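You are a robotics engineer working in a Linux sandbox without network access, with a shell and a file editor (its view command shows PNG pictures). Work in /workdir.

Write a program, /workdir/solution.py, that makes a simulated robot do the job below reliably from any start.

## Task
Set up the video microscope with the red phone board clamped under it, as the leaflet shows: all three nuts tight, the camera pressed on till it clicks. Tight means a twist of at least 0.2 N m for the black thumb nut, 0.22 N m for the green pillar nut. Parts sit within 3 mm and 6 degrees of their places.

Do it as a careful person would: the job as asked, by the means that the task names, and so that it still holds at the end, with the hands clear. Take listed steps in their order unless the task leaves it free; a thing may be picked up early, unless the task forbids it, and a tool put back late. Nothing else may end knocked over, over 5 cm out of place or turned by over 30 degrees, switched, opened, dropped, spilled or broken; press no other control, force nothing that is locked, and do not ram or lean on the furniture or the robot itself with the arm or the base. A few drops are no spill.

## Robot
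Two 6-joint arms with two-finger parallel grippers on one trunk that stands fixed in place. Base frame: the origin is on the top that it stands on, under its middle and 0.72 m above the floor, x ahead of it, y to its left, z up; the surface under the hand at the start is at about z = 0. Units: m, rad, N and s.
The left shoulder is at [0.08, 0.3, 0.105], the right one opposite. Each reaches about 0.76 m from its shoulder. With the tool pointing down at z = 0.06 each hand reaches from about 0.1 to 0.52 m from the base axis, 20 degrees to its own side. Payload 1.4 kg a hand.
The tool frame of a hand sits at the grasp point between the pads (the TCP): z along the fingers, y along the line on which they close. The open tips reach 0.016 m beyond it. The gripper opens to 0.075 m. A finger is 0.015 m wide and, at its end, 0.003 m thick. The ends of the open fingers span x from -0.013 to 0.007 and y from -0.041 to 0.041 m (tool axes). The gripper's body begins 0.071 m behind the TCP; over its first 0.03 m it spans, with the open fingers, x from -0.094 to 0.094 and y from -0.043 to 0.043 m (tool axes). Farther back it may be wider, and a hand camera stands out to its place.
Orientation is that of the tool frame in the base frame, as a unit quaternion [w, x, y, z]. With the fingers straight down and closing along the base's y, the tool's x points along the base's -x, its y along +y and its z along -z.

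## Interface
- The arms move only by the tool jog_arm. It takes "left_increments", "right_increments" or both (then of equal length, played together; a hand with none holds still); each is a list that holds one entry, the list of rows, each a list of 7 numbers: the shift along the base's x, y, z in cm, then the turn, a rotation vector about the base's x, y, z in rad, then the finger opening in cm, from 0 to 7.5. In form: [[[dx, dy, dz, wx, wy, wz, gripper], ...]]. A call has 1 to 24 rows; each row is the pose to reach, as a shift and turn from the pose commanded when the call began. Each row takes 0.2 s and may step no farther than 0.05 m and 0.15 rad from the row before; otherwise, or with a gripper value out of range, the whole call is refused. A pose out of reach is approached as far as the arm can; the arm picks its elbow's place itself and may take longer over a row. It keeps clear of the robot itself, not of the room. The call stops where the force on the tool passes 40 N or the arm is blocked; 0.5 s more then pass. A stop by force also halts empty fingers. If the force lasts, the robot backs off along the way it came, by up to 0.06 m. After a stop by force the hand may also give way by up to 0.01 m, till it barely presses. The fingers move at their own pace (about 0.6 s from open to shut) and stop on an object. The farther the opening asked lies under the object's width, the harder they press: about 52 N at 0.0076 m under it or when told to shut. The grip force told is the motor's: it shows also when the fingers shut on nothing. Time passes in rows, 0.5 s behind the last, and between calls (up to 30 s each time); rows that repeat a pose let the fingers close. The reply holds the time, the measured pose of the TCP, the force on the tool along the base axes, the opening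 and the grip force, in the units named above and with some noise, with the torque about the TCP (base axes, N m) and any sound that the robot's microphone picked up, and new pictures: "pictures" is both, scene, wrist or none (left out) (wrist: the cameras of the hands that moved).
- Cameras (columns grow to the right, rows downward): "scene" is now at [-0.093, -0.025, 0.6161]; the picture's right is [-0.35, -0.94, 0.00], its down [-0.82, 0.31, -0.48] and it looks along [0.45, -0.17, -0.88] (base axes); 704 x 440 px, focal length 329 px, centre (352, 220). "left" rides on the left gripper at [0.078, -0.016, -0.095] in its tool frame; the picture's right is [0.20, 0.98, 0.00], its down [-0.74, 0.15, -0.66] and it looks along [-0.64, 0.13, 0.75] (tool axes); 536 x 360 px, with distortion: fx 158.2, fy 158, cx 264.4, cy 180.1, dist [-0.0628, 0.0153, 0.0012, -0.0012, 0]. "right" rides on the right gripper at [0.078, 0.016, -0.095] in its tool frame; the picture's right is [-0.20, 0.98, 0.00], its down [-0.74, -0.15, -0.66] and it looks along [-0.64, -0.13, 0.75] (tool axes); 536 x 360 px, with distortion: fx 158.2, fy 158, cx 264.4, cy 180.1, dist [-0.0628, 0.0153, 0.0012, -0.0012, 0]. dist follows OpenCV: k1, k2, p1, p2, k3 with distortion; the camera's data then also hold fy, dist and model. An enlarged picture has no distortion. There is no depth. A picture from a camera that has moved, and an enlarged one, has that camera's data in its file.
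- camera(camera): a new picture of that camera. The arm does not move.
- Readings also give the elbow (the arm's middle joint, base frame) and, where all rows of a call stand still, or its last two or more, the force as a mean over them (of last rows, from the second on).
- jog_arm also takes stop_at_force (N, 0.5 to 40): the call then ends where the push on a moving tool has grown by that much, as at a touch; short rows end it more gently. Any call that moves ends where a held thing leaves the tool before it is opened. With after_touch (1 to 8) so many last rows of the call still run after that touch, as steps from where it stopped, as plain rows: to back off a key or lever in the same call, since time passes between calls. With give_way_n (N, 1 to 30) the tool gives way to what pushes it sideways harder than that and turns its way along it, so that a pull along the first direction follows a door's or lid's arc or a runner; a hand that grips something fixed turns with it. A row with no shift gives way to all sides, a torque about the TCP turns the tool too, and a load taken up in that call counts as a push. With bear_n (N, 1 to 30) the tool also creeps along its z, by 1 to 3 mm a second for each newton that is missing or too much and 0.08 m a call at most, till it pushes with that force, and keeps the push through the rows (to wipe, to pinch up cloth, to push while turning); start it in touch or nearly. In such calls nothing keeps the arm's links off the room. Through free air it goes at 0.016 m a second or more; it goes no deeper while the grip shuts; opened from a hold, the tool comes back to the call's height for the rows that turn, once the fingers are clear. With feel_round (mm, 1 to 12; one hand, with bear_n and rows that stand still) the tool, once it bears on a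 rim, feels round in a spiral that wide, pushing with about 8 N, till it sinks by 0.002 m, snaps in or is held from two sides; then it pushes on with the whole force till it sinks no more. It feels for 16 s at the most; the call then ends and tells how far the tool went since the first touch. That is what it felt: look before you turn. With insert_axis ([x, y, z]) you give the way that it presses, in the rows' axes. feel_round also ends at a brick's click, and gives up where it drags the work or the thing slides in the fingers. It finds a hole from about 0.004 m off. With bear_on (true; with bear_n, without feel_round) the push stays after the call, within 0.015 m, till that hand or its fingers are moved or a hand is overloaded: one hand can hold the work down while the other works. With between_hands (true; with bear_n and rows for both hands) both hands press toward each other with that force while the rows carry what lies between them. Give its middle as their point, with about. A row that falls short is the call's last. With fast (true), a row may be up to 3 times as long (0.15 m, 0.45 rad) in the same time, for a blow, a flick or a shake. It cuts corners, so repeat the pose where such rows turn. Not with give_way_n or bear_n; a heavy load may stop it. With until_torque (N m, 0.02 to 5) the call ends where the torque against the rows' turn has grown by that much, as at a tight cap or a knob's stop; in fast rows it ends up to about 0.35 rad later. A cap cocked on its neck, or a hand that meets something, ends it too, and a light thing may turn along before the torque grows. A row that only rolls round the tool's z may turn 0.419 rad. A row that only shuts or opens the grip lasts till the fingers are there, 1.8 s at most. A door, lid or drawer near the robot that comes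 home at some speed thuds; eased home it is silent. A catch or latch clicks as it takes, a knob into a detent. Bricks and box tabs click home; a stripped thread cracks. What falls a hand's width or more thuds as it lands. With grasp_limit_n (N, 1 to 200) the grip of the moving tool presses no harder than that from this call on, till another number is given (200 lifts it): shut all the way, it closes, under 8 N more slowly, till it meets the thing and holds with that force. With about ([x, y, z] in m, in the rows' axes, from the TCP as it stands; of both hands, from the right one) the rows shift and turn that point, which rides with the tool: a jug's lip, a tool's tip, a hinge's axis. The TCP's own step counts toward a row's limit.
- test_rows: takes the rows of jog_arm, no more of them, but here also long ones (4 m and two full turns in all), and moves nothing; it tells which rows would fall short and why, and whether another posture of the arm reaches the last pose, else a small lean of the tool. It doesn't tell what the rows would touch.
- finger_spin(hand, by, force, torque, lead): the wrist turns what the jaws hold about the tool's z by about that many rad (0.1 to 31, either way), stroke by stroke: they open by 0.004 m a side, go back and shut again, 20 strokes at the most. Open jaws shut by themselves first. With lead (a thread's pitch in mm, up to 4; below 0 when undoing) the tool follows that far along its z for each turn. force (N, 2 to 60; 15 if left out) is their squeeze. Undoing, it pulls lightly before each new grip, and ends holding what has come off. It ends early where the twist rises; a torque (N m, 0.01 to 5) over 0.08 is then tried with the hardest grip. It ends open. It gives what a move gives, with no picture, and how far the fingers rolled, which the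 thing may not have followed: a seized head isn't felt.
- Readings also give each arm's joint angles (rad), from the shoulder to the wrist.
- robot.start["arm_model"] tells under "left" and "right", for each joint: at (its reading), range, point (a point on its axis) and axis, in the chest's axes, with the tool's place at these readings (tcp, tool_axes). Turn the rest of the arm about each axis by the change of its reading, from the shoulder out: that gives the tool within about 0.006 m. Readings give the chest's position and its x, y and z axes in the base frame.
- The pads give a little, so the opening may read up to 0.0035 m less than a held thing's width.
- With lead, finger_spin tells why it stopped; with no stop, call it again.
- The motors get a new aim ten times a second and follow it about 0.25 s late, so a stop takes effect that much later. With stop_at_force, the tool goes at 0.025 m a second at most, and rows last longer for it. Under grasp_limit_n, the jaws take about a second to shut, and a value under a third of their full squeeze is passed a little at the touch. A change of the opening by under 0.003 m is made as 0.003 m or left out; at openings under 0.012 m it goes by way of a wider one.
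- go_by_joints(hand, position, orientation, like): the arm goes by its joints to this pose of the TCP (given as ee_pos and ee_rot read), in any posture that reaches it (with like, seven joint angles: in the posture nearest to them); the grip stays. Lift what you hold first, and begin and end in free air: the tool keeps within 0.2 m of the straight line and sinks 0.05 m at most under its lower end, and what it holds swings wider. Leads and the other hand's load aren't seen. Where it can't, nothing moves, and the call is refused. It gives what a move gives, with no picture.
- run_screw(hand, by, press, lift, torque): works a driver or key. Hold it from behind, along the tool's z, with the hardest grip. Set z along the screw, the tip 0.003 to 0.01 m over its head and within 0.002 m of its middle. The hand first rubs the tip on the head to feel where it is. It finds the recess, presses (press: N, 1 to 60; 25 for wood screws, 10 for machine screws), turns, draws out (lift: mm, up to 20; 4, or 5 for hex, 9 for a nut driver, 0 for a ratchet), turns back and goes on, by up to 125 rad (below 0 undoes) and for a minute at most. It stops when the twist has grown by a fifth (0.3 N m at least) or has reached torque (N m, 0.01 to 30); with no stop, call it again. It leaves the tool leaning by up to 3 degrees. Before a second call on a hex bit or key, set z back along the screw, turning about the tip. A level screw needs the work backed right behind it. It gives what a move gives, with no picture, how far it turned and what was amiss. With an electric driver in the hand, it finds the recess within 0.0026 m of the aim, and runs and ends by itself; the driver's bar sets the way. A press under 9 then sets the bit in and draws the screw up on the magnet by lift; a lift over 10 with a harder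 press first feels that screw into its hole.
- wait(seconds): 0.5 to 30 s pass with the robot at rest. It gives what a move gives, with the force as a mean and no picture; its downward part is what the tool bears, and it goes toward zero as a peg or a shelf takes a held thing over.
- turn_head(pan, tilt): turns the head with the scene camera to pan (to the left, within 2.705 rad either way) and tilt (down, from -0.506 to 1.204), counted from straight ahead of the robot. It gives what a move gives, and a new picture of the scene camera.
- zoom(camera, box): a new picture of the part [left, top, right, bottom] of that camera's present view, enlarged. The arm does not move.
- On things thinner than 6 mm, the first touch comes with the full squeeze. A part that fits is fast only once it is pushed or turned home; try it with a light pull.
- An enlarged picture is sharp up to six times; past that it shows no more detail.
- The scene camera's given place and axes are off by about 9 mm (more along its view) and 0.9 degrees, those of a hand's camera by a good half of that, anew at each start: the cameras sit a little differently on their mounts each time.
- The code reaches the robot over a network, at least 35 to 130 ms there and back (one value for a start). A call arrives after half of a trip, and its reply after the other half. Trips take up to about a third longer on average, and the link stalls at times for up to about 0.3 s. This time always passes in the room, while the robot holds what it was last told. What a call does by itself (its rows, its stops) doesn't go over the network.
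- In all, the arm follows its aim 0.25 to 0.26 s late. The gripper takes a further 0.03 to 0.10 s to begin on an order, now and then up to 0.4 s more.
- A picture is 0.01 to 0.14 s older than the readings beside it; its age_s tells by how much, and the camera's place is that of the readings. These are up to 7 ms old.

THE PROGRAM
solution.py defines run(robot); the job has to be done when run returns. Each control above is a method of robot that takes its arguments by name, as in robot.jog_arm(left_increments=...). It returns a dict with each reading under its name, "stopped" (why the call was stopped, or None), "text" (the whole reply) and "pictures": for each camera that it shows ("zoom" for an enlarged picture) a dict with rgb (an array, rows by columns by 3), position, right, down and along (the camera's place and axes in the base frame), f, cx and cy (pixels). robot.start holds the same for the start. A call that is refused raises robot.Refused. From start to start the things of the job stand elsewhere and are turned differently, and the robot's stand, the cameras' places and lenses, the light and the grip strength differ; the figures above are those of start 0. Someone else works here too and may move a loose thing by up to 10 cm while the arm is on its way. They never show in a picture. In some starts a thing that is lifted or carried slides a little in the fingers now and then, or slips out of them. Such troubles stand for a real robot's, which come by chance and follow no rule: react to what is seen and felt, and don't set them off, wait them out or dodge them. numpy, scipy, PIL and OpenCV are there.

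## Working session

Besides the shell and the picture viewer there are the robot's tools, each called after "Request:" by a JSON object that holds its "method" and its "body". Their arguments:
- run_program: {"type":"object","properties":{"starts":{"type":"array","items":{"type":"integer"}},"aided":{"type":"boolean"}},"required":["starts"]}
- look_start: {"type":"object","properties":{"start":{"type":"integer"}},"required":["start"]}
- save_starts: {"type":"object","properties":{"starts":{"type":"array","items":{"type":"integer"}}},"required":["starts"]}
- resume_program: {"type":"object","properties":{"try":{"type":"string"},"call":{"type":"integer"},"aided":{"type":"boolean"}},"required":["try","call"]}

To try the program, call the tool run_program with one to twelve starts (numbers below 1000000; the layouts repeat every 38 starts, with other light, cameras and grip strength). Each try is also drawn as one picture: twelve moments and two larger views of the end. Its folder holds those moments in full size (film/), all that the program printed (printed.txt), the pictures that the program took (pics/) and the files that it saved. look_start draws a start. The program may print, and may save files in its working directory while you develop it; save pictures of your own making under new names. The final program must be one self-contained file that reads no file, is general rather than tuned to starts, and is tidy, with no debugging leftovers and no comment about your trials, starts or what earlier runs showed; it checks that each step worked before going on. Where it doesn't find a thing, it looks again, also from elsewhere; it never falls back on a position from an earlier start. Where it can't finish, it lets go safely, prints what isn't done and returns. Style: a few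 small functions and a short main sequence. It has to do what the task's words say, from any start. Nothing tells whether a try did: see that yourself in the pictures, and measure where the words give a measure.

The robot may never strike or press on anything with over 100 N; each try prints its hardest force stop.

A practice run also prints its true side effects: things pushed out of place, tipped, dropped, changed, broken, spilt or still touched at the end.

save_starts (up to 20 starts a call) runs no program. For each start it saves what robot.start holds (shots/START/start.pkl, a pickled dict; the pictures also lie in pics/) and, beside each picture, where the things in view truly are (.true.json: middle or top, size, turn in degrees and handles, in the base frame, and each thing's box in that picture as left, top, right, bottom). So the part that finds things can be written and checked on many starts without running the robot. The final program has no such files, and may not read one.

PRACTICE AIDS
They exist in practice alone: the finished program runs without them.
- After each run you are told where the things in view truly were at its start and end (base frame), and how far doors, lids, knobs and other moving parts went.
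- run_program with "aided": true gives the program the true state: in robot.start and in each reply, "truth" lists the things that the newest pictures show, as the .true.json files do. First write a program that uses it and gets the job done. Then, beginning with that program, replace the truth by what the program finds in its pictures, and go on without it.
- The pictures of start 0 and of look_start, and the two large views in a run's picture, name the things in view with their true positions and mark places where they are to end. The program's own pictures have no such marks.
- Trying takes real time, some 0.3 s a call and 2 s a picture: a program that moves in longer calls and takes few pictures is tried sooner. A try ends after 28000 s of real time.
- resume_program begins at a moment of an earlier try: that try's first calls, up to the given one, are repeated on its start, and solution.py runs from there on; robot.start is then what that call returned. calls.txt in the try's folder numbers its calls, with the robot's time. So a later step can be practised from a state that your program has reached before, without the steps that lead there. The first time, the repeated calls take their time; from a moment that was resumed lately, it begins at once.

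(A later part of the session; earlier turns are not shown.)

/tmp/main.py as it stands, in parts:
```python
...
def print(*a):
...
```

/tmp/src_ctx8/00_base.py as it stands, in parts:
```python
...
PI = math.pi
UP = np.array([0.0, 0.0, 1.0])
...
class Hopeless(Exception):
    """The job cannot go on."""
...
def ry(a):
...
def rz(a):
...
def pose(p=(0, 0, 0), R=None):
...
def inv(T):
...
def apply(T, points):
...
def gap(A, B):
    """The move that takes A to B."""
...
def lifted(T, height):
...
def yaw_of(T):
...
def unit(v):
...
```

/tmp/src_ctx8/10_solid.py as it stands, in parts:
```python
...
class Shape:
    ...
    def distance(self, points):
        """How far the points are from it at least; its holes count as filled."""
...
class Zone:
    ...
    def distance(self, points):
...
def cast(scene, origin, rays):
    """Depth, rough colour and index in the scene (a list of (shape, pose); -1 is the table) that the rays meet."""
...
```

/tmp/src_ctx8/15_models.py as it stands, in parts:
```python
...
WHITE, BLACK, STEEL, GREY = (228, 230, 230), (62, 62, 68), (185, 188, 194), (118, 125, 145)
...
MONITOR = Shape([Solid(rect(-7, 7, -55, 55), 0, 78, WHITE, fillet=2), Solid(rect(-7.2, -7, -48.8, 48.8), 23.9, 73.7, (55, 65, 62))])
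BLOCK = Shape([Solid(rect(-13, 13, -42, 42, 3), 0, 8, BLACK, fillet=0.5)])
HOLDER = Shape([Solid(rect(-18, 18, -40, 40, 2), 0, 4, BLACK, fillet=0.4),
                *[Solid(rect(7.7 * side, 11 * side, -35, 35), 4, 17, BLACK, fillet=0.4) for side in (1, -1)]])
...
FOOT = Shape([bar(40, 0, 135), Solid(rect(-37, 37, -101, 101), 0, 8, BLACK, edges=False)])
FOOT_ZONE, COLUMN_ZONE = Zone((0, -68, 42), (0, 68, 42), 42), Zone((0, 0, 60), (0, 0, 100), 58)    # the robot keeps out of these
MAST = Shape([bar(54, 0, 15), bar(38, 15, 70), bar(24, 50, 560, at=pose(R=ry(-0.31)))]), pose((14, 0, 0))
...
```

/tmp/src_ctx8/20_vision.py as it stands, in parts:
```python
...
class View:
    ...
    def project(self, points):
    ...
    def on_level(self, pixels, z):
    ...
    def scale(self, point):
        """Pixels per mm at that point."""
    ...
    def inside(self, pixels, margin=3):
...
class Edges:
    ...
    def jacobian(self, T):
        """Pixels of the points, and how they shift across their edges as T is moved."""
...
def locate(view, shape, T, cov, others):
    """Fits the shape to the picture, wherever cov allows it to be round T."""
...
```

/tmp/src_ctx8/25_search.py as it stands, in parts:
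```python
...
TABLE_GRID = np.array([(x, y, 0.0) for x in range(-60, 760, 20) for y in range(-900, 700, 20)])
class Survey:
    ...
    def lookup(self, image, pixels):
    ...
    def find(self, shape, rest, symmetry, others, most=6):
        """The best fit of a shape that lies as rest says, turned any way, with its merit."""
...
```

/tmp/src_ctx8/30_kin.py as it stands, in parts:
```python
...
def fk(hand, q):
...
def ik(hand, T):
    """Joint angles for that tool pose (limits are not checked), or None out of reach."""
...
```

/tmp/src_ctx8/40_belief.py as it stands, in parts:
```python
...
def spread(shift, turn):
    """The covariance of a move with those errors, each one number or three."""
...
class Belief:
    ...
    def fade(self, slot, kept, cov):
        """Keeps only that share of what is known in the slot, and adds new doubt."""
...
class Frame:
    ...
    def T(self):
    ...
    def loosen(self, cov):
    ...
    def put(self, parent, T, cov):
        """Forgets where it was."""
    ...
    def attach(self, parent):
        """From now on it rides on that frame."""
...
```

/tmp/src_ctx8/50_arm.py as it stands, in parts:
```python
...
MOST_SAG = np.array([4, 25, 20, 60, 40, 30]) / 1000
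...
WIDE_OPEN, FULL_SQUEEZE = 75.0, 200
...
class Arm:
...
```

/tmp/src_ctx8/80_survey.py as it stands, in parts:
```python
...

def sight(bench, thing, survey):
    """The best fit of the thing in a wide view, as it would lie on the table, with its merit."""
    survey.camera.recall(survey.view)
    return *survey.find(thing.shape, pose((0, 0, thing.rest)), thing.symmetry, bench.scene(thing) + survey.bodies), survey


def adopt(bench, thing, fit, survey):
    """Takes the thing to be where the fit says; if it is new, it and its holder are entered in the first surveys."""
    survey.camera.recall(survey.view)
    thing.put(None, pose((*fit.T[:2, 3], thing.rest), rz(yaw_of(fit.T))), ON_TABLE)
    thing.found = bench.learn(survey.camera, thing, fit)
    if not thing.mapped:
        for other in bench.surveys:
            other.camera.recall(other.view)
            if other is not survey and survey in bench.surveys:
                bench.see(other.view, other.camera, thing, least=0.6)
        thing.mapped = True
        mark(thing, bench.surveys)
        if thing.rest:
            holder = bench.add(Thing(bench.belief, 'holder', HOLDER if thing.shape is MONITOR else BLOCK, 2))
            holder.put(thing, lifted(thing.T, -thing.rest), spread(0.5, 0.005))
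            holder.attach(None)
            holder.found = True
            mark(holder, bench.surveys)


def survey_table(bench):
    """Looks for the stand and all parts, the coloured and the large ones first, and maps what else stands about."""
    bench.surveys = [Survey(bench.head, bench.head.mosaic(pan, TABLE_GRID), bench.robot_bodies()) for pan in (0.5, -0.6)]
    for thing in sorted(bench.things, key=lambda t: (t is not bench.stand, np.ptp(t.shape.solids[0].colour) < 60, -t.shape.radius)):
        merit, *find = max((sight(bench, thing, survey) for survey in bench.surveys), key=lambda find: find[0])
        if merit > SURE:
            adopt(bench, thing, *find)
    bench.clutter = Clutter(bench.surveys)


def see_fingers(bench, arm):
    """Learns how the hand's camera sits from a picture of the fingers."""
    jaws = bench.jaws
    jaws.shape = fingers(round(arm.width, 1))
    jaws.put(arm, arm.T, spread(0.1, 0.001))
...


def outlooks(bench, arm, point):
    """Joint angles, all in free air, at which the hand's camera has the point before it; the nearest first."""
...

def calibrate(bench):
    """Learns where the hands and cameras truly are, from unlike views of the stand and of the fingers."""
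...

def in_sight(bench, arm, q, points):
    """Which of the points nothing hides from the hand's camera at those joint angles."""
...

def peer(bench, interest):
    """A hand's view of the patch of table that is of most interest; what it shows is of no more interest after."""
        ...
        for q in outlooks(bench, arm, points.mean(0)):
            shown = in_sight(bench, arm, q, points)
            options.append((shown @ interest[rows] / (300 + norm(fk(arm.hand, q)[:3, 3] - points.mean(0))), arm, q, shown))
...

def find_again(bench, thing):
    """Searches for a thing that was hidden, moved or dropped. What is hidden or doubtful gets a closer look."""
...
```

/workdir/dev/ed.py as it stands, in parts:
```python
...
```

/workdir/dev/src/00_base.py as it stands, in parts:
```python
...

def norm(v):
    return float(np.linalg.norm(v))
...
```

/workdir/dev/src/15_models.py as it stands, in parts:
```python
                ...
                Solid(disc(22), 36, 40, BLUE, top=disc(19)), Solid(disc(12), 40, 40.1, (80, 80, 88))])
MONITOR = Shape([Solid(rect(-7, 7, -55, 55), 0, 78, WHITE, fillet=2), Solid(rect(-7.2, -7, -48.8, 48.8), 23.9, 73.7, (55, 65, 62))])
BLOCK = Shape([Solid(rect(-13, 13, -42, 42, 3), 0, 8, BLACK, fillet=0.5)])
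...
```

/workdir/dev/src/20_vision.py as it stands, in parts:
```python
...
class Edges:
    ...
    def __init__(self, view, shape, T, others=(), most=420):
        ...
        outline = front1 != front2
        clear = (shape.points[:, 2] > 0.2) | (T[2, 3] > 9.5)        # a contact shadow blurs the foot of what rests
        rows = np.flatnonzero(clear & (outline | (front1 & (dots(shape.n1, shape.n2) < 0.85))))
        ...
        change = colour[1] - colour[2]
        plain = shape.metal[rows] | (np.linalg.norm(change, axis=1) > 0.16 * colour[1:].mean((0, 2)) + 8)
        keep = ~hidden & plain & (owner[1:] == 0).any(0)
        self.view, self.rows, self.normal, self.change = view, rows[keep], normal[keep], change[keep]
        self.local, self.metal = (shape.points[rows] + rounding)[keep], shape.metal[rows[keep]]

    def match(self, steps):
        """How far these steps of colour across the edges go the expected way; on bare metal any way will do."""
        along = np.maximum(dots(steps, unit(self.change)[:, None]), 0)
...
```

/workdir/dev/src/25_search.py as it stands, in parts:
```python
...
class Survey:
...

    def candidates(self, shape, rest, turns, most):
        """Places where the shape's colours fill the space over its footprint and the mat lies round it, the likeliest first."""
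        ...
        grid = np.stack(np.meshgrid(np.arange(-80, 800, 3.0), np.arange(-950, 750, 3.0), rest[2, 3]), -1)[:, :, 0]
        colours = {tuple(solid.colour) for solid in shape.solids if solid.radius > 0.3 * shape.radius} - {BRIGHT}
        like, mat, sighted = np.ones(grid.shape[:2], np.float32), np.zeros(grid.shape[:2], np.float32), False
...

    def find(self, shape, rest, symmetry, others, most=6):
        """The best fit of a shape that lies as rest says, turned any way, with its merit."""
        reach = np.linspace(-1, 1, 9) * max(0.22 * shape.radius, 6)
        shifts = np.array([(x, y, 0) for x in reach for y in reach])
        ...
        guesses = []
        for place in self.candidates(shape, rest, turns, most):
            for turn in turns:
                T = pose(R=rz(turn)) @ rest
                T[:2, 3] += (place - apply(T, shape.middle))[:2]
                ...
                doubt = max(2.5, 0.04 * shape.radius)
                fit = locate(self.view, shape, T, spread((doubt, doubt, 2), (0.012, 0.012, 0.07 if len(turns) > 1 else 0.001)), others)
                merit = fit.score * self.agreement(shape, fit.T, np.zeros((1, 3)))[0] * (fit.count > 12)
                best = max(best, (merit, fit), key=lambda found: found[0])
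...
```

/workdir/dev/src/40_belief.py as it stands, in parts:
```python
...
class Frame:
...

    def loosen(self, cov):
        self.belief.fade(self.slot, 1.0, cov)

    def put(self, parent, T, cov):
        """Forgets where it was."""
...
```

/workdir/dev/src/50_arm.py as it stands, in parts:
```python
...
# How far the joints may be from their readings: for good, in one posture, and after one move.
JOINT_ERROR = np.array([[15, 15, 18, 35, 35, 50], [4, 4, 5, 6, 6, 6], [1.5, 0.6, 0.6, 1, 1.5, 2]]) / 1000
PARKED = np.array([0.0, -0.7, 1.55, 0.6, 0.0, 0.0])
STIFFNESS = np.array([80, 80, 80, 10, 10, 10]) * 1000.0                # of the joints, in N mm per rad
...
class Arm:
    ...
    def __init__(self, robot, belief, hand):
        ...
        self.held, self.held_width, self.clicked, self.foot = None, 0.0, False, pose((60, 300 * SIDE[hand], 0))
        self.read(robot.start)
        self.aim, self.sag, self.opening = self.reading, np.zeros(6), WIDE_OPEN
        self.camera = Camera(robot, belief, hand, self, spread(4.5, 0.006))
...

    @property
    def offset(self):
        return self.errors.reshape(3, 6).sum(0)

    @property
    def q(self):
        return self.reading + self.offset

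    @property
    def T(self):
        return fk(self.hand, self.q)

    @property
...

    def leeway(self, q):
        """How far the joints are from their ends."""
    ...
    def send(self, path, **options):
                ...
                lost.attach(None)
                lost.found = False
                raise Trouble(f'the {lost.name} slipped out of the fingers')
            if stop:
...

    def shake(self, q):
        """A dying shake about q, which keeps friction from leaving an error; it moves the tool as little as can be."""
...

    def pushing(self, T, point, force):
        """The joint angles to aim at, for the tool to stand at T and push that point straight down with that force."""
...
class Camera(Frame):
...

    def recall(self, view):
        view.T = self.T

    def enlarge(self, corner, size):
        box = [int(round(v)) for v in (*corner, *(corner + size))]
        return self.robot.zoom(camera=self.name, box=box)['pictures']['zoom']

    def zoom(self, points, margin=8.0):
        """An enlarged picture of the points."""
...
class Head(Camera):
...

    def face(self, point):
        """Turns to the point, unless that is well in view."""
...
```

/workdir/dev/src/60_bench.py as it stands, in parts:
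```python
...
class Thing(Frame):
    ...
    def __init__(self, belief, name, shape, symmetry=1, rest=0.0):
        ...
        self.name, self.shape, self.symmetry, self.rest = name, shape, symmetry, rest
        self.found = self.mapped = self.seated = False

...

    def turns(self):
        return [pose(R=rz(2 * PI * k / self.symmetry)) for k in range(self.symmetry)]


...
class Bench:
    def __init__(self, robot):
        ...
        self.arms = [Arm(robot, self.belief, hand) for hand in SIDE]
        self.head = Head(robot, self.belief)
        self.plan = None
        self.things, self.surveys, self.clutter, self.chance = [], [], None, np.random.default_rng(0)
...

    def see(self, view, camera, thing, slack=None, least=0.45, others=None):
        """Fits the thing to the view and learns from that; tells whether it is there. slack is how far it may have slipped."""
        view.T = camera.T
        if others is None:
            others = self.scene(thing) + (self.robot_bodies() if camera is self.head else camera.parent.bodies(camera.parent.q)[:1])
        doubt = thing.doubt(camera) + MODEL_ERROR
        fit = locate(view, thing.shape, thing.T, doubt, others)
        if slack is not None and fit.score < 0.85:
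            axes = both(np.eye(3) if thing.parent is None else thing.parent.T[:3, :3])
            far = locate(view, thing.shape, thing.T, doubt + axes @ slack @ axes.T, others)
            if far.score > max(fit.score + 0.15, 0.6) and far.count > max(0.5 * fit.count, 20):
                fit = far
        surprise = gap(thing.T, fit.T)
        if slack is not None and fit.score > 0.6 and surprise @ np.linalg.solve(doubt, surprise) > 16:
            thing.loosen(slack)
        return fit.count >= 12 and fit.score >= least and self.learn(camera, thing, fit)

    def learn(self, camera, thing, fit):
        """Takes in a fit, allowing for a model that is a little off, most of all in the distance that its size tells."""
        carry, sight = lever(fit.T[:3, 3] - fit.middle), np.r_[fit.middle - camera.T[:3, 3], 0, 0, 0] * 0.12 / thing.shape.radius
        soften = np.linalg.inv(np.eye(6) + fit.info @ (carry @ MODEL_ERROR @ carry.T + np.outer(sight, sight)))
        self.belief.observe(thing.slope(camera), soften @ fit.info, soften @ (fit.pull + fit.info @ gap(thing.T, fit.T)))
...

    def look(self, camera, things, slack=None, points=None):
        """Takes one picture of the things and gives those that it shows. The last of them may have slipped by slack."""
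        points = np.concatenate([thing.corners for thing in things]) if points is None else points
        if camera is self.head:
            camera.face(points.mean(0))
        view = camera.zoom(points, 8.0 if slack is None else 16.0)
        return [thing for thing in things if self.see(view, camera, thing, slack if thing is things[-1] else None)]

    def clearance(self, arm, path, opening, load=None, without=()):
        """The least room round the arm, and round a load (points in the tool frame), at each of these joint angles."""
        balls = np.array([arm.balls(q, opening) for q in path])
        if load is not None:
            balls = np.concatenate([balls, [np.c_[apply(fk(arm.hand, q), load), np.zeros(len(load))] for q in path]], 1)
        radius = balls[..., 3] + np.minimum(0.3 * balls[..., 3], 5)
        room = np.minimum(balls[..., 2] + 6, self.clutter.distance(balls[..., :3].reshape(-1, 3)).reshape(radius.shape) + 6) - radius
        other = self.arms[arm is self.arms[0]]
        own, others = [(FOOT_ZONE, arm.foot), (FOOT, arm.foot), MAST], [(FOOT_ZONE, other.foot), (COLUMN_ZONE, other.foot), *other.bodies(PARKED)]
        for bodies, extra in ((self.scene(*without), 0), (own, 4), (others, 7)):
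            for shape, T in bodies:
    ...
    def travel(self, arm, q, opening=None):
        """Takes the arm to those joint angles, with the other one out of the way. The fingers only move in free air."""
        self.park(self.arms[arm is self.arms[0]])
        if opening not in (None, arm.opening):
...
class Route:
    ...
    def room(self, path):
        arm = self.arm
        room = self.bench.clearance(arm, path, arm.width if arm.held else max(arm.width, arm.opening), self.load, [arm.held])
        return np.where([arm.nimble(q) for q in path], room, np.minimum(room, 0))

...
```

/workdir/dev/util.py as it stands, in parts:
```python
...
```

```bash
cd /workdir; for d in runs/036_* runs/037_* runs/040_*; do [ -f $d/dbg.txt ] && grep -H -E "slipped out|TROUBLE.*not where it was|thud" $d/dbg.txt | sed 's/; trying again in//; s/TROUBLE the//' | cut -c1-130 | head -4; done | sed 's/runs.//; s/.dbg.txt//' | head -60; cat dev/t_find.py; cat dev/lib.py | head -20
```

```text
036_start0:[211 309s]  right gold clamp is not where it was ['fetch']
036_start0:[861 1329s]  focus arm slipped out of the fingers ['deliver', 'carry', 'travel', 'swing', 'swing', 'send']
036_start0:[1170 1882s]  green nut slipped out of the fingers ['deliver', 'screw_down', 'send', 'send']
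036_start0:[1277 2034s]  monitor is not where it was ['fetch']
036_start10:[111 162s]  left gold clamp is not where it was ['fetch']
036_start10:[501 758s]  right thumb nut slipped out of the fingers ['deliver', 'screw_down', 'send', 'send']
036_start10:[515 785s]  right thumb nut is not where it was ['fetch']
036_start10:[1022 1563s]  right thumb nut is not where it was ['fetch']
036_start3:[690 985s]  right thumb nut is not where it was ['fetch']
036_start3:[696 993s]  right thumb nut is not where it was ['fetch']
036_start3:[983 1457s]  green nut is not where it was ['fetch']
036_start5:[177 245s]  left gold clamp is not where it was ['fetch']
036_start5:[253 360s]  right gold clamp is not where it was ['fetch']
036_start5:[583 905s] TEXT jog_arm ['heard: thud']
036_start6:[464 729s] TEXT jog_arm ['heard: thud']
036_start6:[608 945s]  monitor bracket is not where it was ['fetch']
036_start6:[612 955s]  monitor bracket is not where it was ['fetch']
036_start6:[724 1124s]  green nut is not where it was ['fetch']
036_start8:[130 238s]  left gold clamp is not where it was ['fetch']
036_start8:[422 575s]  left thumb nut is not where it was ['fetch']
036_start8:[436 603s]  left thumb nut is not where it was ['fetch']
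036_start8:[454 629s]  left thumb nut is not where it was ['fetch']
037_start11:[295 396s]  left gold clamp is not where it was ['fetch']
037_start19:[612 1209s]  left thumb nut slipped out of the fingers ['deliver', 'lower', 'settle', 'settle', 'send']
040_start12:[696 1400s]  washer slipped out of the fingers ['deliver', 'carry', 'travel', 'swing', 'swing', 'send']
040_start15:[1265 2621s]  long spacer is not where it was ['fetch']
040_start15:[1270 2628s]  long spacer is not where it was ['fetch']
040_start15:[1278 2651s]  long spacer is not where it was ['fetch']
040_start2:[57 96s]  teal cradle is not where it was ['fetch']
040_start2:[109 194s]  red phone board is not where it was ['fetch']
040_start2:[290 566s]  monitor is not where it was ['fetch']
040_start2:[296 587s]  monitor is not where it was ['fetch']
040_start3:[117 200s]  left gold clamp is not where it was ['fetch']
040_start4:[207 344s]  left thumb nut is not where it was ['fetch']
040_start4:[836 1673s]  monitor is not where it was ['fetch']
040_start4:[848 1693s]  monitor is not where it was ['fetch']
040_start6:[220 391s]  right gold clamp slipped out of the fingers ['lift', 'lift', 'line', 'send']
040_start6:[801 1593s]  green nut is not where it was ['fetch']
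040_start6:[811 1612s]  green nut is not where it was ['fetch']
040_start6:[970 1969s] TEXT jog_arm ['heard: thud', 'stopped in row 13 (right hand): the held thing left the tool; th
040_start9:[58 98s]  teal cradle is not where it was ['fetch']
# offline survey on saved views: t_find.py runs/X ...
exec(open('/workdir/dev/lib.py').read())
os.chdir('/tmp'); exec(open('/workdir/dev/exp/dbg.py').read()); os.chdir('/workdir'); D.pics=False
import resource
class Rob: pass
def offline(run):
    o=pickle.load(open(run+'/views.pkl','rb')); truth=sum((v['truth'] for v in o),[]); o=[v for v in o if v.get('cam','scene')=='scene'][:2]
    r=Rob(); r.start=pickle.load(open('/workdir/shots/0/start.pkl','rb')); b=Bench(r); add_kit(b); parts=b.parts; views=iter(o)
    for a,q in zip(b.arms,o[0]['q']): a.reading=a.aim=q
    def mosaic(pan,pts,*a):
        v=next(views); T=v['T']
        V=View(dict(rgb=cv2.imdecode(v['rgb'],1)[:,:,::-1].copy(),f=v['f'],cx=v['centre'][0]+.5,cy=v['centre'][1]+.5,position=T[:3,3]/1000,right=T[:3,0],down=T[:3,1],along=T[:3,2])); b.head.recall(V); return V
    b.head.mosaic=mosaic
    return b,parts,[truth_pose(t) for t in truth if t['name'] in TRUTH]
def surveys_of(b): return [Survey(b.head,b.head.mosaic(0,0),b.robot_bodies()) for _ in range(2)]
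if __name__=='__main__':
  for run in sys.argv[1:]:
    b,parts,truth=offline(run); out=[]; t0=time.time(); merits=[]
    def find(self,*a,**k): r=_find(self,*a,**k); merits.append(r[0]); return r
    Survey.find=find
    S=surveys_of(b); NEXT=os.environ.get('NEXT')
    for thing in search_order(b) if 'search_order' in globals() else sorted(b.things, key=lambda t: (t is not b.stand, np.ptp(t.shape.solids[0].colour) < 60, -t.shape.radius)):
        merits.clear(); ok=spot(b,thing,S); thing.merit=max(merits); thing.next=0
        if NEXT and ok and not thing.name.startswith('left'): thing.next=max((b.head.recall(s.view),s.find(thing.shape,pose((0,0,thing.rest)),thing.symmetry,b.scene()+b.robot_bodies())[0])[1] for s in S)
    b.clutter=Clutter(S)
    for p in [b.stand]+parts:
        c=[T for n,T in truth if n==key_of(p)]; flag=''
        if not p.found: flag='!MISSED'
        elif c:
            T=min(c,key=lambda T:norm(T[:3,3]-p.T[:3,3])); s=2*PI/p.symmetry; e=norm(T[:3,3]-p.T[:3,3]); y=math.degrees((yaw_of(p.T)-yaw_of(T)+s/2)%s-s/2)
            if e>28 or (abs(y)>5 and p.symmetry<9): flag=f'!BAD({e:.0f},{y:.0f})'
        elif p is not b.stand: flag='?'
        out.append(f'{(key_of(p) or "stand")[:4]} {100*p.merit:.0f}'+(f'/{100*p.next:.0f}' if p.next>0.08 else '')+flag)
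    print(run[5:],f'{time.time()-t0:.0f}s {resource.getrusage(0).ru_maxrss//1000}MB',', '.join(out),flush=True)
    ims=[]
    for s in S:
        b.head.recall(s.view); im=overlay(s.view,b.scene()); im[s.robot]//=2; im[s.mat&~s.robot,0]=0; ims.append(cv2.resize(im,None,fx=.45,fy=.45,interpolation=cv2.INTER_AREA))
    h=cv2.resize(np.clip(b.clutter.height*25,0,255).astype('u1')[::-1,::-1],None,fx=3,fy=3,interpolation=0); top=np.hstack(ims); bot=np.zeros((h.shape[0],top.shape[1],3),'u1'); bot[:,:h.shape[1]]=h[...,None]
    cv2.imwrite('m.png',np.vstack([top,bot])); del S,b
import glob, pickle, json, sys, os
sys.path.insert(0,'/workdir/dev')
for _f in sorted(glob.glob('/workdir/dev/src/*.py')): exec(compile(open(_f).read(),_f,'exec'))
from mont import mont
from util import load
np.set_printoptions(precision=2,suppress=True,linewidth=170)
def overlay(view,items,others=(),up=1,gamma=1):
    im=np.clip(255*(np.clip(view.rgb,0,255)/255)**gamma,0,255).astype('u1')[:,:,::-1].copy()
    if up!=1: im=cv2.resize(im,None,fx=up,fy=up,interpolation=cv2.INTER_CUBIC)
    for k,(shape,T) in enumerate(items):
        e=Edges(view,shape,T,[it for j,it in enumerate(items) if j!=k]+list(others))
        if len(e.local)==0: continue
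        px,off,w=e.peaks(T,5); good=(w*np.exp(-0.5*(off/1.3)**2)).max(1)>0.3
        for u,g in zip(px,good):
            u=(u+0.5)*up-0.5
            cv2.circle(im,(int(round(u[0])),int(round(u[1]))),0 if up==1 else 1,(0,255,0) if g else (0,0,255),-1)
    return im
def shift_search(view,shape,T,others=(),rng=40):
    e=Edges(view,shape,T,others,most=150); px,_=e.jacobian(T)
    g=np.arange(-rng,rng+1,2.0); S=np.stack(np.meshgrid(g,g),-1).reshape(-1,2)
```

```bash
cd /workdir; cat > /tmp/e1.py <<'EOF'
exec(open('/workdir/dev/ed.py').read())
# ---- poses
rep('00','''def norm(v):''','''def levelled(T, like):
    """The pose like, shifted and turned on the level to where T is."""
    return pose((*T[:2, 3], like[2, 3]), rz(yaw_of(T @ inv(like))) @ like[:3, :3])


def norm(v):''')
# ---- models
rep('15','0, 78, WHITE, fillet=2)','0, 78, WHITE, fillet=2, metal=True)')
# ---- edges
rep('20','(shape.points[:, 2] > 0.2) | (T[2, 3] > 9.5)   ','(shape.points[:, 2] > 0.2) | (T[2, 3] > 9.5) | (T[2, 2] < 0.9)   ')
rep('20','''        plain = shape.metal[rows] | (''','''        metal = (shape.metal & outline)[rows]
        plain = metal | (''')
rep('20','[keep], shape.metal[rows[keep]]','[keep], metal[keep]')
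rep('20','on bare metal any way will do','round what shines any way will do')
# ---- arm
rep('50','[4, 4, 5, 6, 6, 6]','[5.5, 5.5, 7, 8.5, 8.5, 8.5]')
rep('50','''PARKED =''','''SWAY = np.diag((2.5 * JOINT_ERROR[1]) ** 2)                            # and now and then, as after a touch
PARKED =''')
rep('50','''        self.read(robot.start)
''','''        self.other = None
        self.read(robot.start)
''')
rep('50','''    def leeway(self, q):''','''    def loosen(self, cov):
        self.belief.fade(slice(self.slot.start + 6, self.slot.start + 12), 1.0, cov)

    def leeway(self, q):''')
sub('50','    def shake(self, q):','    def pushing','''    def glide(self, T):
        """Goes to T and ends with a dying shake, which keeps friction from leaving an error and moves the tool as little as can be."""
        path = self.along(T, 12.0)
        J = jacobian(self.hand, path[-1])[:3] * np.array([[1], [1], [2]])
        signs = min(product((1, -1), (1.3,), (1.3, -1.3), *[(1, -1)] * 3), key=lambda s: norm(J @ s))
        self.send(path + [path[-1] + size * np.array(signs) for size in SHAKE])

    def settle(self, T, within):
        """Goes to T through free air, and allows from then on for the sag that shows there."""
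        for _ in range(3):
            self.glide(T)
            miss = gap(self.T, T)
            if max(norm(miss[:3] / within), norm(miss[3:]) / (0.01 * np.max(within))) < 1:
                break
            self.sag = np.clip(self.sag + 0.8 * (ik(self.hand, T) - self.q), -MOST_SAG, MOST_SAG)

''')
rep('50','''                lost.found = False
''','''                lost.found, lost.rest, lost.dropped = False, 0.0, True
''')
rep('50','''    def recall(self, view):
        view.T = self.T

    def enlarge''','''    def recall(self, view):
        view.T = self.T

    def face(self, points):
        """Whether any of the points lie in its picture."""
        return (np.abs(self.pixels(points) / self.size - 0.5) < 0.47).all(1).any()

    def enlarge''')
sub('50','    def face(self, point):',None,'''    def face(self, points):
        """Turns to the points, unless they are well in view."""
        self.parent.local, point = self.told, points.mean(0)
        if np.abs(self.pixels(point[None])[0] / self.size - 0.5).max() > 0.33:
            way = point - self.T[:3, 3]
            self.turn(math.atan2(way[1], way[0]), float(np.clip(math.atan2(-way[2], norm(way[:2])), 0.6, 1.15)))
        return True
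''')
# ---- bench
rep('60','self.found = self.mapped = self.seated = False','self.found = self.mapped = self.dropped = self.seated = False')
rep('60','''        self.head = Head(robot, self.belief)
''','''        self.arms[1].other, self.arms[0].other = self.arms
        self.head = Head(robot, self.belief)
''')
sub('60','    def see(self','    def learn','''    def see(self, view, camera, thing, slack=None, least=0.45, others=None):
        """Fits the thing to the view and learns from that; tells whether it is there. slack tells which frames may have slipped, and how far."""
        view.T = camera.T
        if others is None:
            arm = camera.parent
            others = self.scene(thing) + (self.robot_bodies() if camera is self.head else arm.bodies(arm.q)[:1] + arm.other.bodies(arm.other.q))
        doubt = thing.doubt(camera) + MODEL_ERROR
        fit = locate(view, thing.shape, thing.T, doubt, others)
        if slack:
            known, enough = self.belief.P.copy(), max(0.5 * fit.count, 20 + 0.6 * thing.shape.radius)
            for frame, cov in slack.items():
                frame.loosen(cov)
            if fit.score < 0.85:
                far = locate(view, thing.shape, thing.T, thing.doubt(camera) + MODEL_ERROR, others)
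                fit = far if far.score > max(fit.score + 0.15, 0.6) and far.count > enough else fit
            surprise = gap(thing.T, fit.T)
            if fit.score < 0.6 or fit.count <= enough or surprise @ np.linalg.solve(doubt, surprise) < 16:
                self.belief.P = known
        return fit.count >= 12 and fit.score >= least and self.learn(camera, thing, fit)

''')
sub('60','    def look(self','        balls = np.array([arm.balls','''    def look(self, camera, things, slack=None, points=None):
        """Takes one picture of the things and gives those that it shows. The slack goes for the last of them."""
        points = np.concatenate([thing.corners for thing in things]) if points is None else points
        if not camera.face(points):
            return []
        view = camera.zoom(points, 16.0 if slack else 8.0)
        return [thing for thing in things if self.see(view, camera, thing, slack if thing is things[-1] else None)]

    def clearance(self, arm, path, opening, load=None, without=(), beside=(PARKED,)):
        """The least room round the arm, and round a load (points in the tool frame), at each of these joint angles.

        beside lists the joint angles that the other arm takes meanwhile.
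        """
''')
sub('60','        other = self.arms[arm is self.arms[0]]\n        own','        for bodies, extra','''        own = [(FOOT_ZONE, arm.foot), (FOOT, arm.foot), MAST]
        others = [(FOOT_ZONE, arm.other.foot), (COLUMN_ZONE, arm.other.foot), *(body for q in beside for body in arm.other.bodies(q))]
''')
rep('60','self.park(self.arms[arm is self.arms[0]])','self.park(arm.other)')
rep('60','''        arm = self.arm
        room = self.bench.clearance(arm, path, arm.width if arm.held else max(arm.width, arm.opening), self.load, [arm.held])
''','''        arm = self.arm
        room = self.bench.clearance(arm, path, arm.width if arm.held else max(arm.width, arm.opening), self.load, [arm.held], [arm.other.q])
''')
EOF
python3 /tmp/e1.py; grep -n "shake\|\.face(" dev/src/*.py
```

```text
dev/src/50_arm.py:144:        """Goes to T and ends with a dying shake, which keeps friction from leaving an error and moves the tool as little as can be."""
dev/src/60_bench.py:115:        if not camera.face(points):
```

```bash
cd /workdir; cat > /tmp/cnt.py <<'EOF'
import glob,re,collections,numpy as np
C=collections.defaultdict(list)
for f in glob.glob('runs/040_*/dbg.txt'):
    for l in open(f):
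        m=re.search(r'see#\d+ (\w) (.*): (ok|NO) sc ([\d.]+) n (\d+)',l)
        if m: C[m[2].replace('left ','').replace('right ',''),'s' if m[1]=='s' else 'h'].append((float(m[4]),int(m[5])))
for k in sorted(C):
    a=np.array(C[k]); print(k,len(a),'n',np.percentile(a[:,1],[5,25,50,90]).round(),'sc',np.percentile(a[:,0],[5,25,50]).round(2))
EOF
python3 /tmp/cnt.py
```

```text
('blue camera', 'h') 30 n [365. 454. 498. 571.] sc [0.7  0.75 0.78]
('blue camera', 's') 27 n [  5.  42. 141. 335.] sc [0.07 0.67 0.76]
('fingers', 'h') 80 n [293. 298. 312. 343.] sc [0.74 0.82 0.88]
('focus arm', 'h') 92 n [176. 207. 284. 487.] sc [0.73 0.79 0.86]
('focus arm', 's') 79 n [ 35. 154. 202. 325.] sc [0.66 0.77 0.82]
('gold clamp', 'h') 142 n [ 66. 136. 142. 171.] sc [0.62 0.74 0.8 ]
('gold clamp', 's') 111 n [  0.  61.  75. 162.] sc [0.   0.73 0.84]
('green nut', 'h') 41 n [ 35.  95. 127. 174.] sc [0.6  0.75 0.8 ]
('green nut', 's') 35 n [ 0.  6. 41. 71.] sc [0.   0.34 0.83]
('long spacer', 'h') 93 n [  0.  74.  98. 200.] sc [0.   0.87 0.94]
('long spacer', 's') 71 n [  0.   0.  80. 136.] sc [0.   0.   0.84]
('monitor', 'h') 65 n [  0. 140. 176. 241.] sc [0.   0.58 0.74]
('monitor', 's') 37 n [124. 237. 291. 379.] sc [0.79 0.9  0.94]
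('monitor bracket', 'h') 90 n [ 41. 178. 284. 365.] sc [0.4  0.65 0.78]
('monitor bracket', 's') 79 n [ 18. 230. 285. 400.] sc [0.46 0.76 0.82]
('orange spacer', 'h') 44 n [ 50. 132. 148. 190.] sc [0.84 0.88 0.92]
('orange spacer', 's') 34 n [ 0. 23. 46. 77.] sc [0.   0.77 0.94]
('red phone board', 'h') 111 n [ 72. 148. 352. 457.] sc [0.79 0.89 0.93]
('red phone board', 's') 96 n [180. 271. 384. 476.] sc [0.82 0.89 0.92]
('ring lamp', 'h') 44 n [248. 320. 582. 670.] sc [0.82 0.89 0.92]
('ring lamp', 's') 40 n [ 18.  32. 285. 399.] sc [0.73 0.87 0.92]
('stand', 'h') 627 n [  0.  75. 260. 511.] sc [0.   0.85 0.91]
('stand', 's') 366 n [  0.  97. 336. 518.] sc [0.   0.88 0.93]
('teal cradle', 'h') 150 n [ 96. 128. 196. 352.] sc [0.79 0.88 0.91]
('teal cradle', 's') 134 n [110. 193. 238. 308.] sc [0.7  0.85 0.91]
('thumb nut', 'h') 106 n [ 48.  82.  92. 123.] sc [0.68 0.78 0.81]
('thumb nut', 's') 79 n [ 0.  0. 33. 63.] sc [0.   0.   0.78]
('washer', 'h') 60 n [ 45. 103. 122. 147.] sc [0.53 0.68 0.77]
('washer', 's') 51 n [  0.  22.  43. 123.] sc [0.   0.64 0.87]
('zoom lens', 'h') 48 n [229. 276. 357. 480.] sc [0.79 0.84 0.86]
('zoom lens', 's') 44 n [ 32.  67. 184. 370.] sc [0.81 0.86 0.9 ]
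```

```bash
cd /workdir; cat > /tmp/e2.py <<'EOF'
exec(open('/workdir/dev/ed.py').read())
rep('60','20 + 0.6 * thing.shape.radius','35 + 0.6 * thing.shape.radius')
rep('60','''    def turns(self):
        return [pose(R=rz(2 * PI * k / self.symmetry)) for k in range(self.symmetry)]
''','''    @property
    def upright(self):
        return self.T[2, 2] > 0.7

    def turns(self):
        return [pose(R=rz(2 * PI * k / self.symmetry)) for k in range(self.symmetry)]

    def lies(self):
        """The ways in which it may lie on the table: upright or, if it is round or square and has fallen, on its side."""
        on_side = pose((0, 0, self.shape.hi[0]), ry(PI / 2))
        return [pose((0, 0, self.rest))] + [on_side] * (self.dropped and self.symmetry >= 4 and self.shape.hi[2] > 10)
''')
# ---- search
sub('25','    def candidates','        colours = {tuple','''    def blots(self):
        """Places on the table and areas of the patches that show neither the mat nor anything known."""
        odd = cv2.morphologyEx(np.uint8(~(self.mat | self.covered | self.robot)), cv2.MORPH_OPEN, np.ones((5, 5)))
        _, _, stats, centres = cv2.connectedComponentsWithStats(odd)
        places = self.view.on_level(centres[1:], 5.0)
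        return places, stats[1:, cv2.CC_STAT_AREA] / np.array([self.view.scale(place) for place in places]) ** 2

    def candidates(self, shape, lie, turns, most):
        """Places where the shape's colours fill the space over its footprint and the mat lies round it, the likeliest first."""
        middle, floor, cells = apply(lie, shape.middle), apply(lie, shape.corners)[:, 2].min(), int(1.3 * shape.radius / 3) + 4
        patch = np.stack(np.meshgrid(*[3.0 * np.arange(-cells, cells + 1)] * 2, [-3000]), -1).reshape(-1, 3)
        depth = cast([(shape, lie)], middle + 3000 * UP, unit(patch))[0].reshape(2 * cells + 1, -1)
        footprint = np.isfinite(depth)
        height = np.median(middle[2] - floor + 3000 - depth[footprint])
        grid = np.stack(np.meshgrid(np.arange(-80, 800, 3.0), np.arange(-950, 750, 3.0), floor), -1)[:, :, 0]
''')
rep('25','''    def find(self, shape, rest, symmetry, others, most=6):
        """The best fit of a shape that lies as rest says, turned any way, with its merit."""
        reach =''','''    def find(self, thing, lie, others):
        """The best fit of a thing that lies so, turned any way, with its merit. What has fallen may lie aslant or on top of something."""
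        shape, symmetry, aslant = thing.shape, thing.symmetry if lie[2, 2] > 0.7 else 1, 0.012 + 0.09 * thing.dropped
        reach =''')
rep('25','self.candidates(shape, rest, turns, most)','self.candidates(shape, lie, turns, 6)')
rep('25','T = pose(R=rz(turn)) @ rest','T = pose(R=rz(turn)) @ lie')
rep('25','''                fit = locate(self.view, shape, T, spread((doubt, doubt, 2), (0.012, 0.012, 0.07 if len(turns) > 1 else 0.001)), others)
''','''                cov = spread((doubt, doubt, 2 + 6 * thing.dropped), (aslant, aslant, 0.07 if len(turns) > 1 else 0.001))
                fit = locate(self.view, shape, T, cov, others)
''')
# ---- survey
sub('80','def sight(bench','def survey_table','''def sight(bench, thing, survey):
    """The best fit of the thing in a wide view, with its merit and the way it lies."""
    survey.camera.recall(survey.view)
    finds = [(*survey.find(thing, lie, bench.scene(thing) + survey.bodies), lie, survey) for lie in thing.lies()]
    return max(finds, key=lambda find: find[0])


def room_round(bench, thing, T):
    """How far the thing, at that pose, is from all others; below zero if it is inside one."""
    return min((shape.distance(apply(inv(U) @ T, thing.shape.points)).min() for shape, U in bench.scene(thing)), default=np.inf)


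def repose(bench, thing, T, lie, eye):
    """Where on its line of sight a thing rests that was seen at T, and the doubt about that; among others it may lie aslant."""
    way = (eye - T[:3, 3]) / (eye - T[:3, 3])[2]
    level = levelled(pose(way * (lie[2, 3] - T[2, 3])) @ T, lie)
    if not thing.dropped or room_round(bench, thing, level) > 3:
        return level, ON_TABLE
    T = pose(-way * apply(T, thing.shape.corners)[:, 2].min()) @ T
    while room_round(bench, thing, pose(-way) @ T) < -2.2:
        T = pose(way) @ T
    return T, spread((25, 25, 1.5), (0.1, 0.1, 0.2))


def adopt(bench, thing, fit, lie, survey):
    """Takes the thing to be where the fit says; if it is new, it and its holder are entered in the first surveys."""
    survey.camera.recall(survey.view)
    thing.put(None, *repose(bench, thing, fit.T, lie, survey.view.T[:3, 3]))
    thing.found = bench.learn(survey.camera, thing, fit)
    if not thing.mapped:
        for other in bench.surveys:
            other.camera.recall(other.view)
            if other is not survey and survey in bench.surveys:
                bench.see(other.view, other.camera, thing, least=0.6)
        thing.mapped = True
        mark(thing, bench.surveys)
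        if thing.rest:
            holder = bench.add(Thing(bench.belief, 'holder', HOLDER if thing.shape is MONITOR else BLOCK, 2))
            holder.put(thing, lifted(thing.T, -thing.rest), spread(0.5, 0.005))
            holder.attach(None)
            holder.found = True
            mark(holder, bench.surveys)


''')
sub('80','def outlooks','def calibrate','''def outlooks(bench, arm, point, cost=norm, beside=(PARKED,)):
    """Joint angles, all in free air, at which the hand's camera has the point before it, sorted by a cost of the way from there to the camera."""
    choices = []
    for q in bench.chance.uniform((-1.7, -0.5, 0.6, -0.2, -0.6, -1.2), (1.7, 1.0, 2.2, 1.3, 0.6, 1.2), (6000, 6)):
        T = fk(arm.hand, q)
        eye = T @ arm.camera.local
        x, y, z = apply(inv(eye), point)
        if 110 < T[2, 3] < 260 + point[2] / 3 and T[2, 2] < -0.5 and abs(x) < 0.7 * z and abs(y) < 0.45 * z and arm.nimble(q):
            choices.append((cost(eye[:3, 3] - point), q))
    choices = [q for _, q in sorted(choices, key=lambda choice: choice[0])[:200]]
    return [q for q in choices if bench.clearance(arm, [q], WIDE_OPEN, beside=beside)[0] > 38][:40]


''')
sub('80','def in_sight','def peer','''def in_sight(bench, arm, q, points, bodies):
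    """Which of the points neither these bodies nor the fingers hide from the hand's camera at those joint angles."""
    eye = (fk(arm.hand, q) @ arm.camera.local)[:3, 3]
    return cast(bodies + arm.bodies(q)[:1], eye, unit(points - eye))[0] > np.linalg.norm(points - eye, axis=1) - 1


''')
rep('80','shown = in_sight(bench, arm, q, points)','shown = in_sight(arm, q, points, bench.scene())')
rep('80','def in_sight(bench, arm,','def in_sight(arm,')
sub('80','def find_again',None,'''def clues(thing, survey, merit, fit):
    """How much each point of the table is worth a closer look: where the thing may show, or something else of its size does."""
    places, areas = survey.blots()
    hints = [(place, math.exp(-math.log(area / thing.shape.radius ** 2 / 1.7) ** 2)) for place, area in zip(places, areas)]
    hints += [(apply(fit.T, thing.shape.middle), 4 * merit)] if merit > DOUBTFUL else []
    return np.max([weight * (np.linalg.norm((TABLE_GRID - place)[:, :2], axis=1) < 30) for place, weight in hints + [(0, 0)]], 0)


def search(bench, thing):
    """Searches for a thing that was hidden, moved or dropped. What is hidden or doubtful gets a closer look."""
    place = thing.middle if thing.mapped else np.mean([other.middle for other in bench.things if other.found] or [(300, 0, 0)], 0)
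    nearness = 1 / (1 + (np.linalg.norm((TABLE_GRID - place)[:, :2], axis=1) / (120 if thing.mapped else 400)) ** 2)
    nearness *= (bench.clutter.distance(TABLE_GRID + 100 * UP) > 15) & (TABLE_GRID[:, 0] > 0)
    vacant = np.min([shape.distance(apply(inv(T), TABLE_GRID + 25 * UP)) for shape, T in bench.scene() + bench.robot_bodies()], 0) > 4
    interest, hinted = nearness * vacant, np.zeros(len(TABLE_GRID))
    for survey in wide_views(bench, place, interest):
        for other in bench.things:
            if other.found:
                mark(other, [survey])
        merit, fit, lie, _ = sight(bench, thing, survey)
        if merit > SURE:
            adopt(bench, thing, fit, lie, survey)
            bench.clutter = Clutter(bench.surveys)
            return True
        if survey.camera is bench.head:
            pixels = survey.view.project(TABLE_GRID)
            hinted = np.maximum(hinted, 8 * nearness * clues(thing, survey, merit, fit))
            interest[:] = np.maximum(interest * (~survey.view.inside(pixels) | survey.lookup(survey.covered | survey.robot, pixels)), hinted)
    return False


def find_again(bench, thing):
    if not (search(bench, thing) or search(bench, thing)):
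        raise Hopeless(f'the {thing.name} is not to be found')
''')
EOF
python3 /tmp/e2.py; python3 - <<'EOF'
import re
s=open('/workdir/dev/src/80_survey.py').read()
print(s[s.index('def survey_table'):s.index('def see_fingers')])
EOF
```

```text
def survey_table(bench):
    """Looks for the stand and all parts, the coloured and the large ones first, and maps what else stands about."""
    bench.surveys = [Survey(bench.head, bench.head.mosaic(pan, TABLE_GRID), bench.robot_bodies()) for pan in (0.5, -0.6)]
    for thing in sorted(bench.things, key=lambda t: (t is not bench.stand, np.ptp(t.shape.solids[0].colour) < 60, -t.shape.radius)):
        merit, *find = max((sight(bench, thing, survey) for survey in bench.surveys), key=lambda find: find[0])
        if merit > SURE:
            adopt(bench, thing, *find)
    bench.clutter = Clutter(bench.surveys)
```

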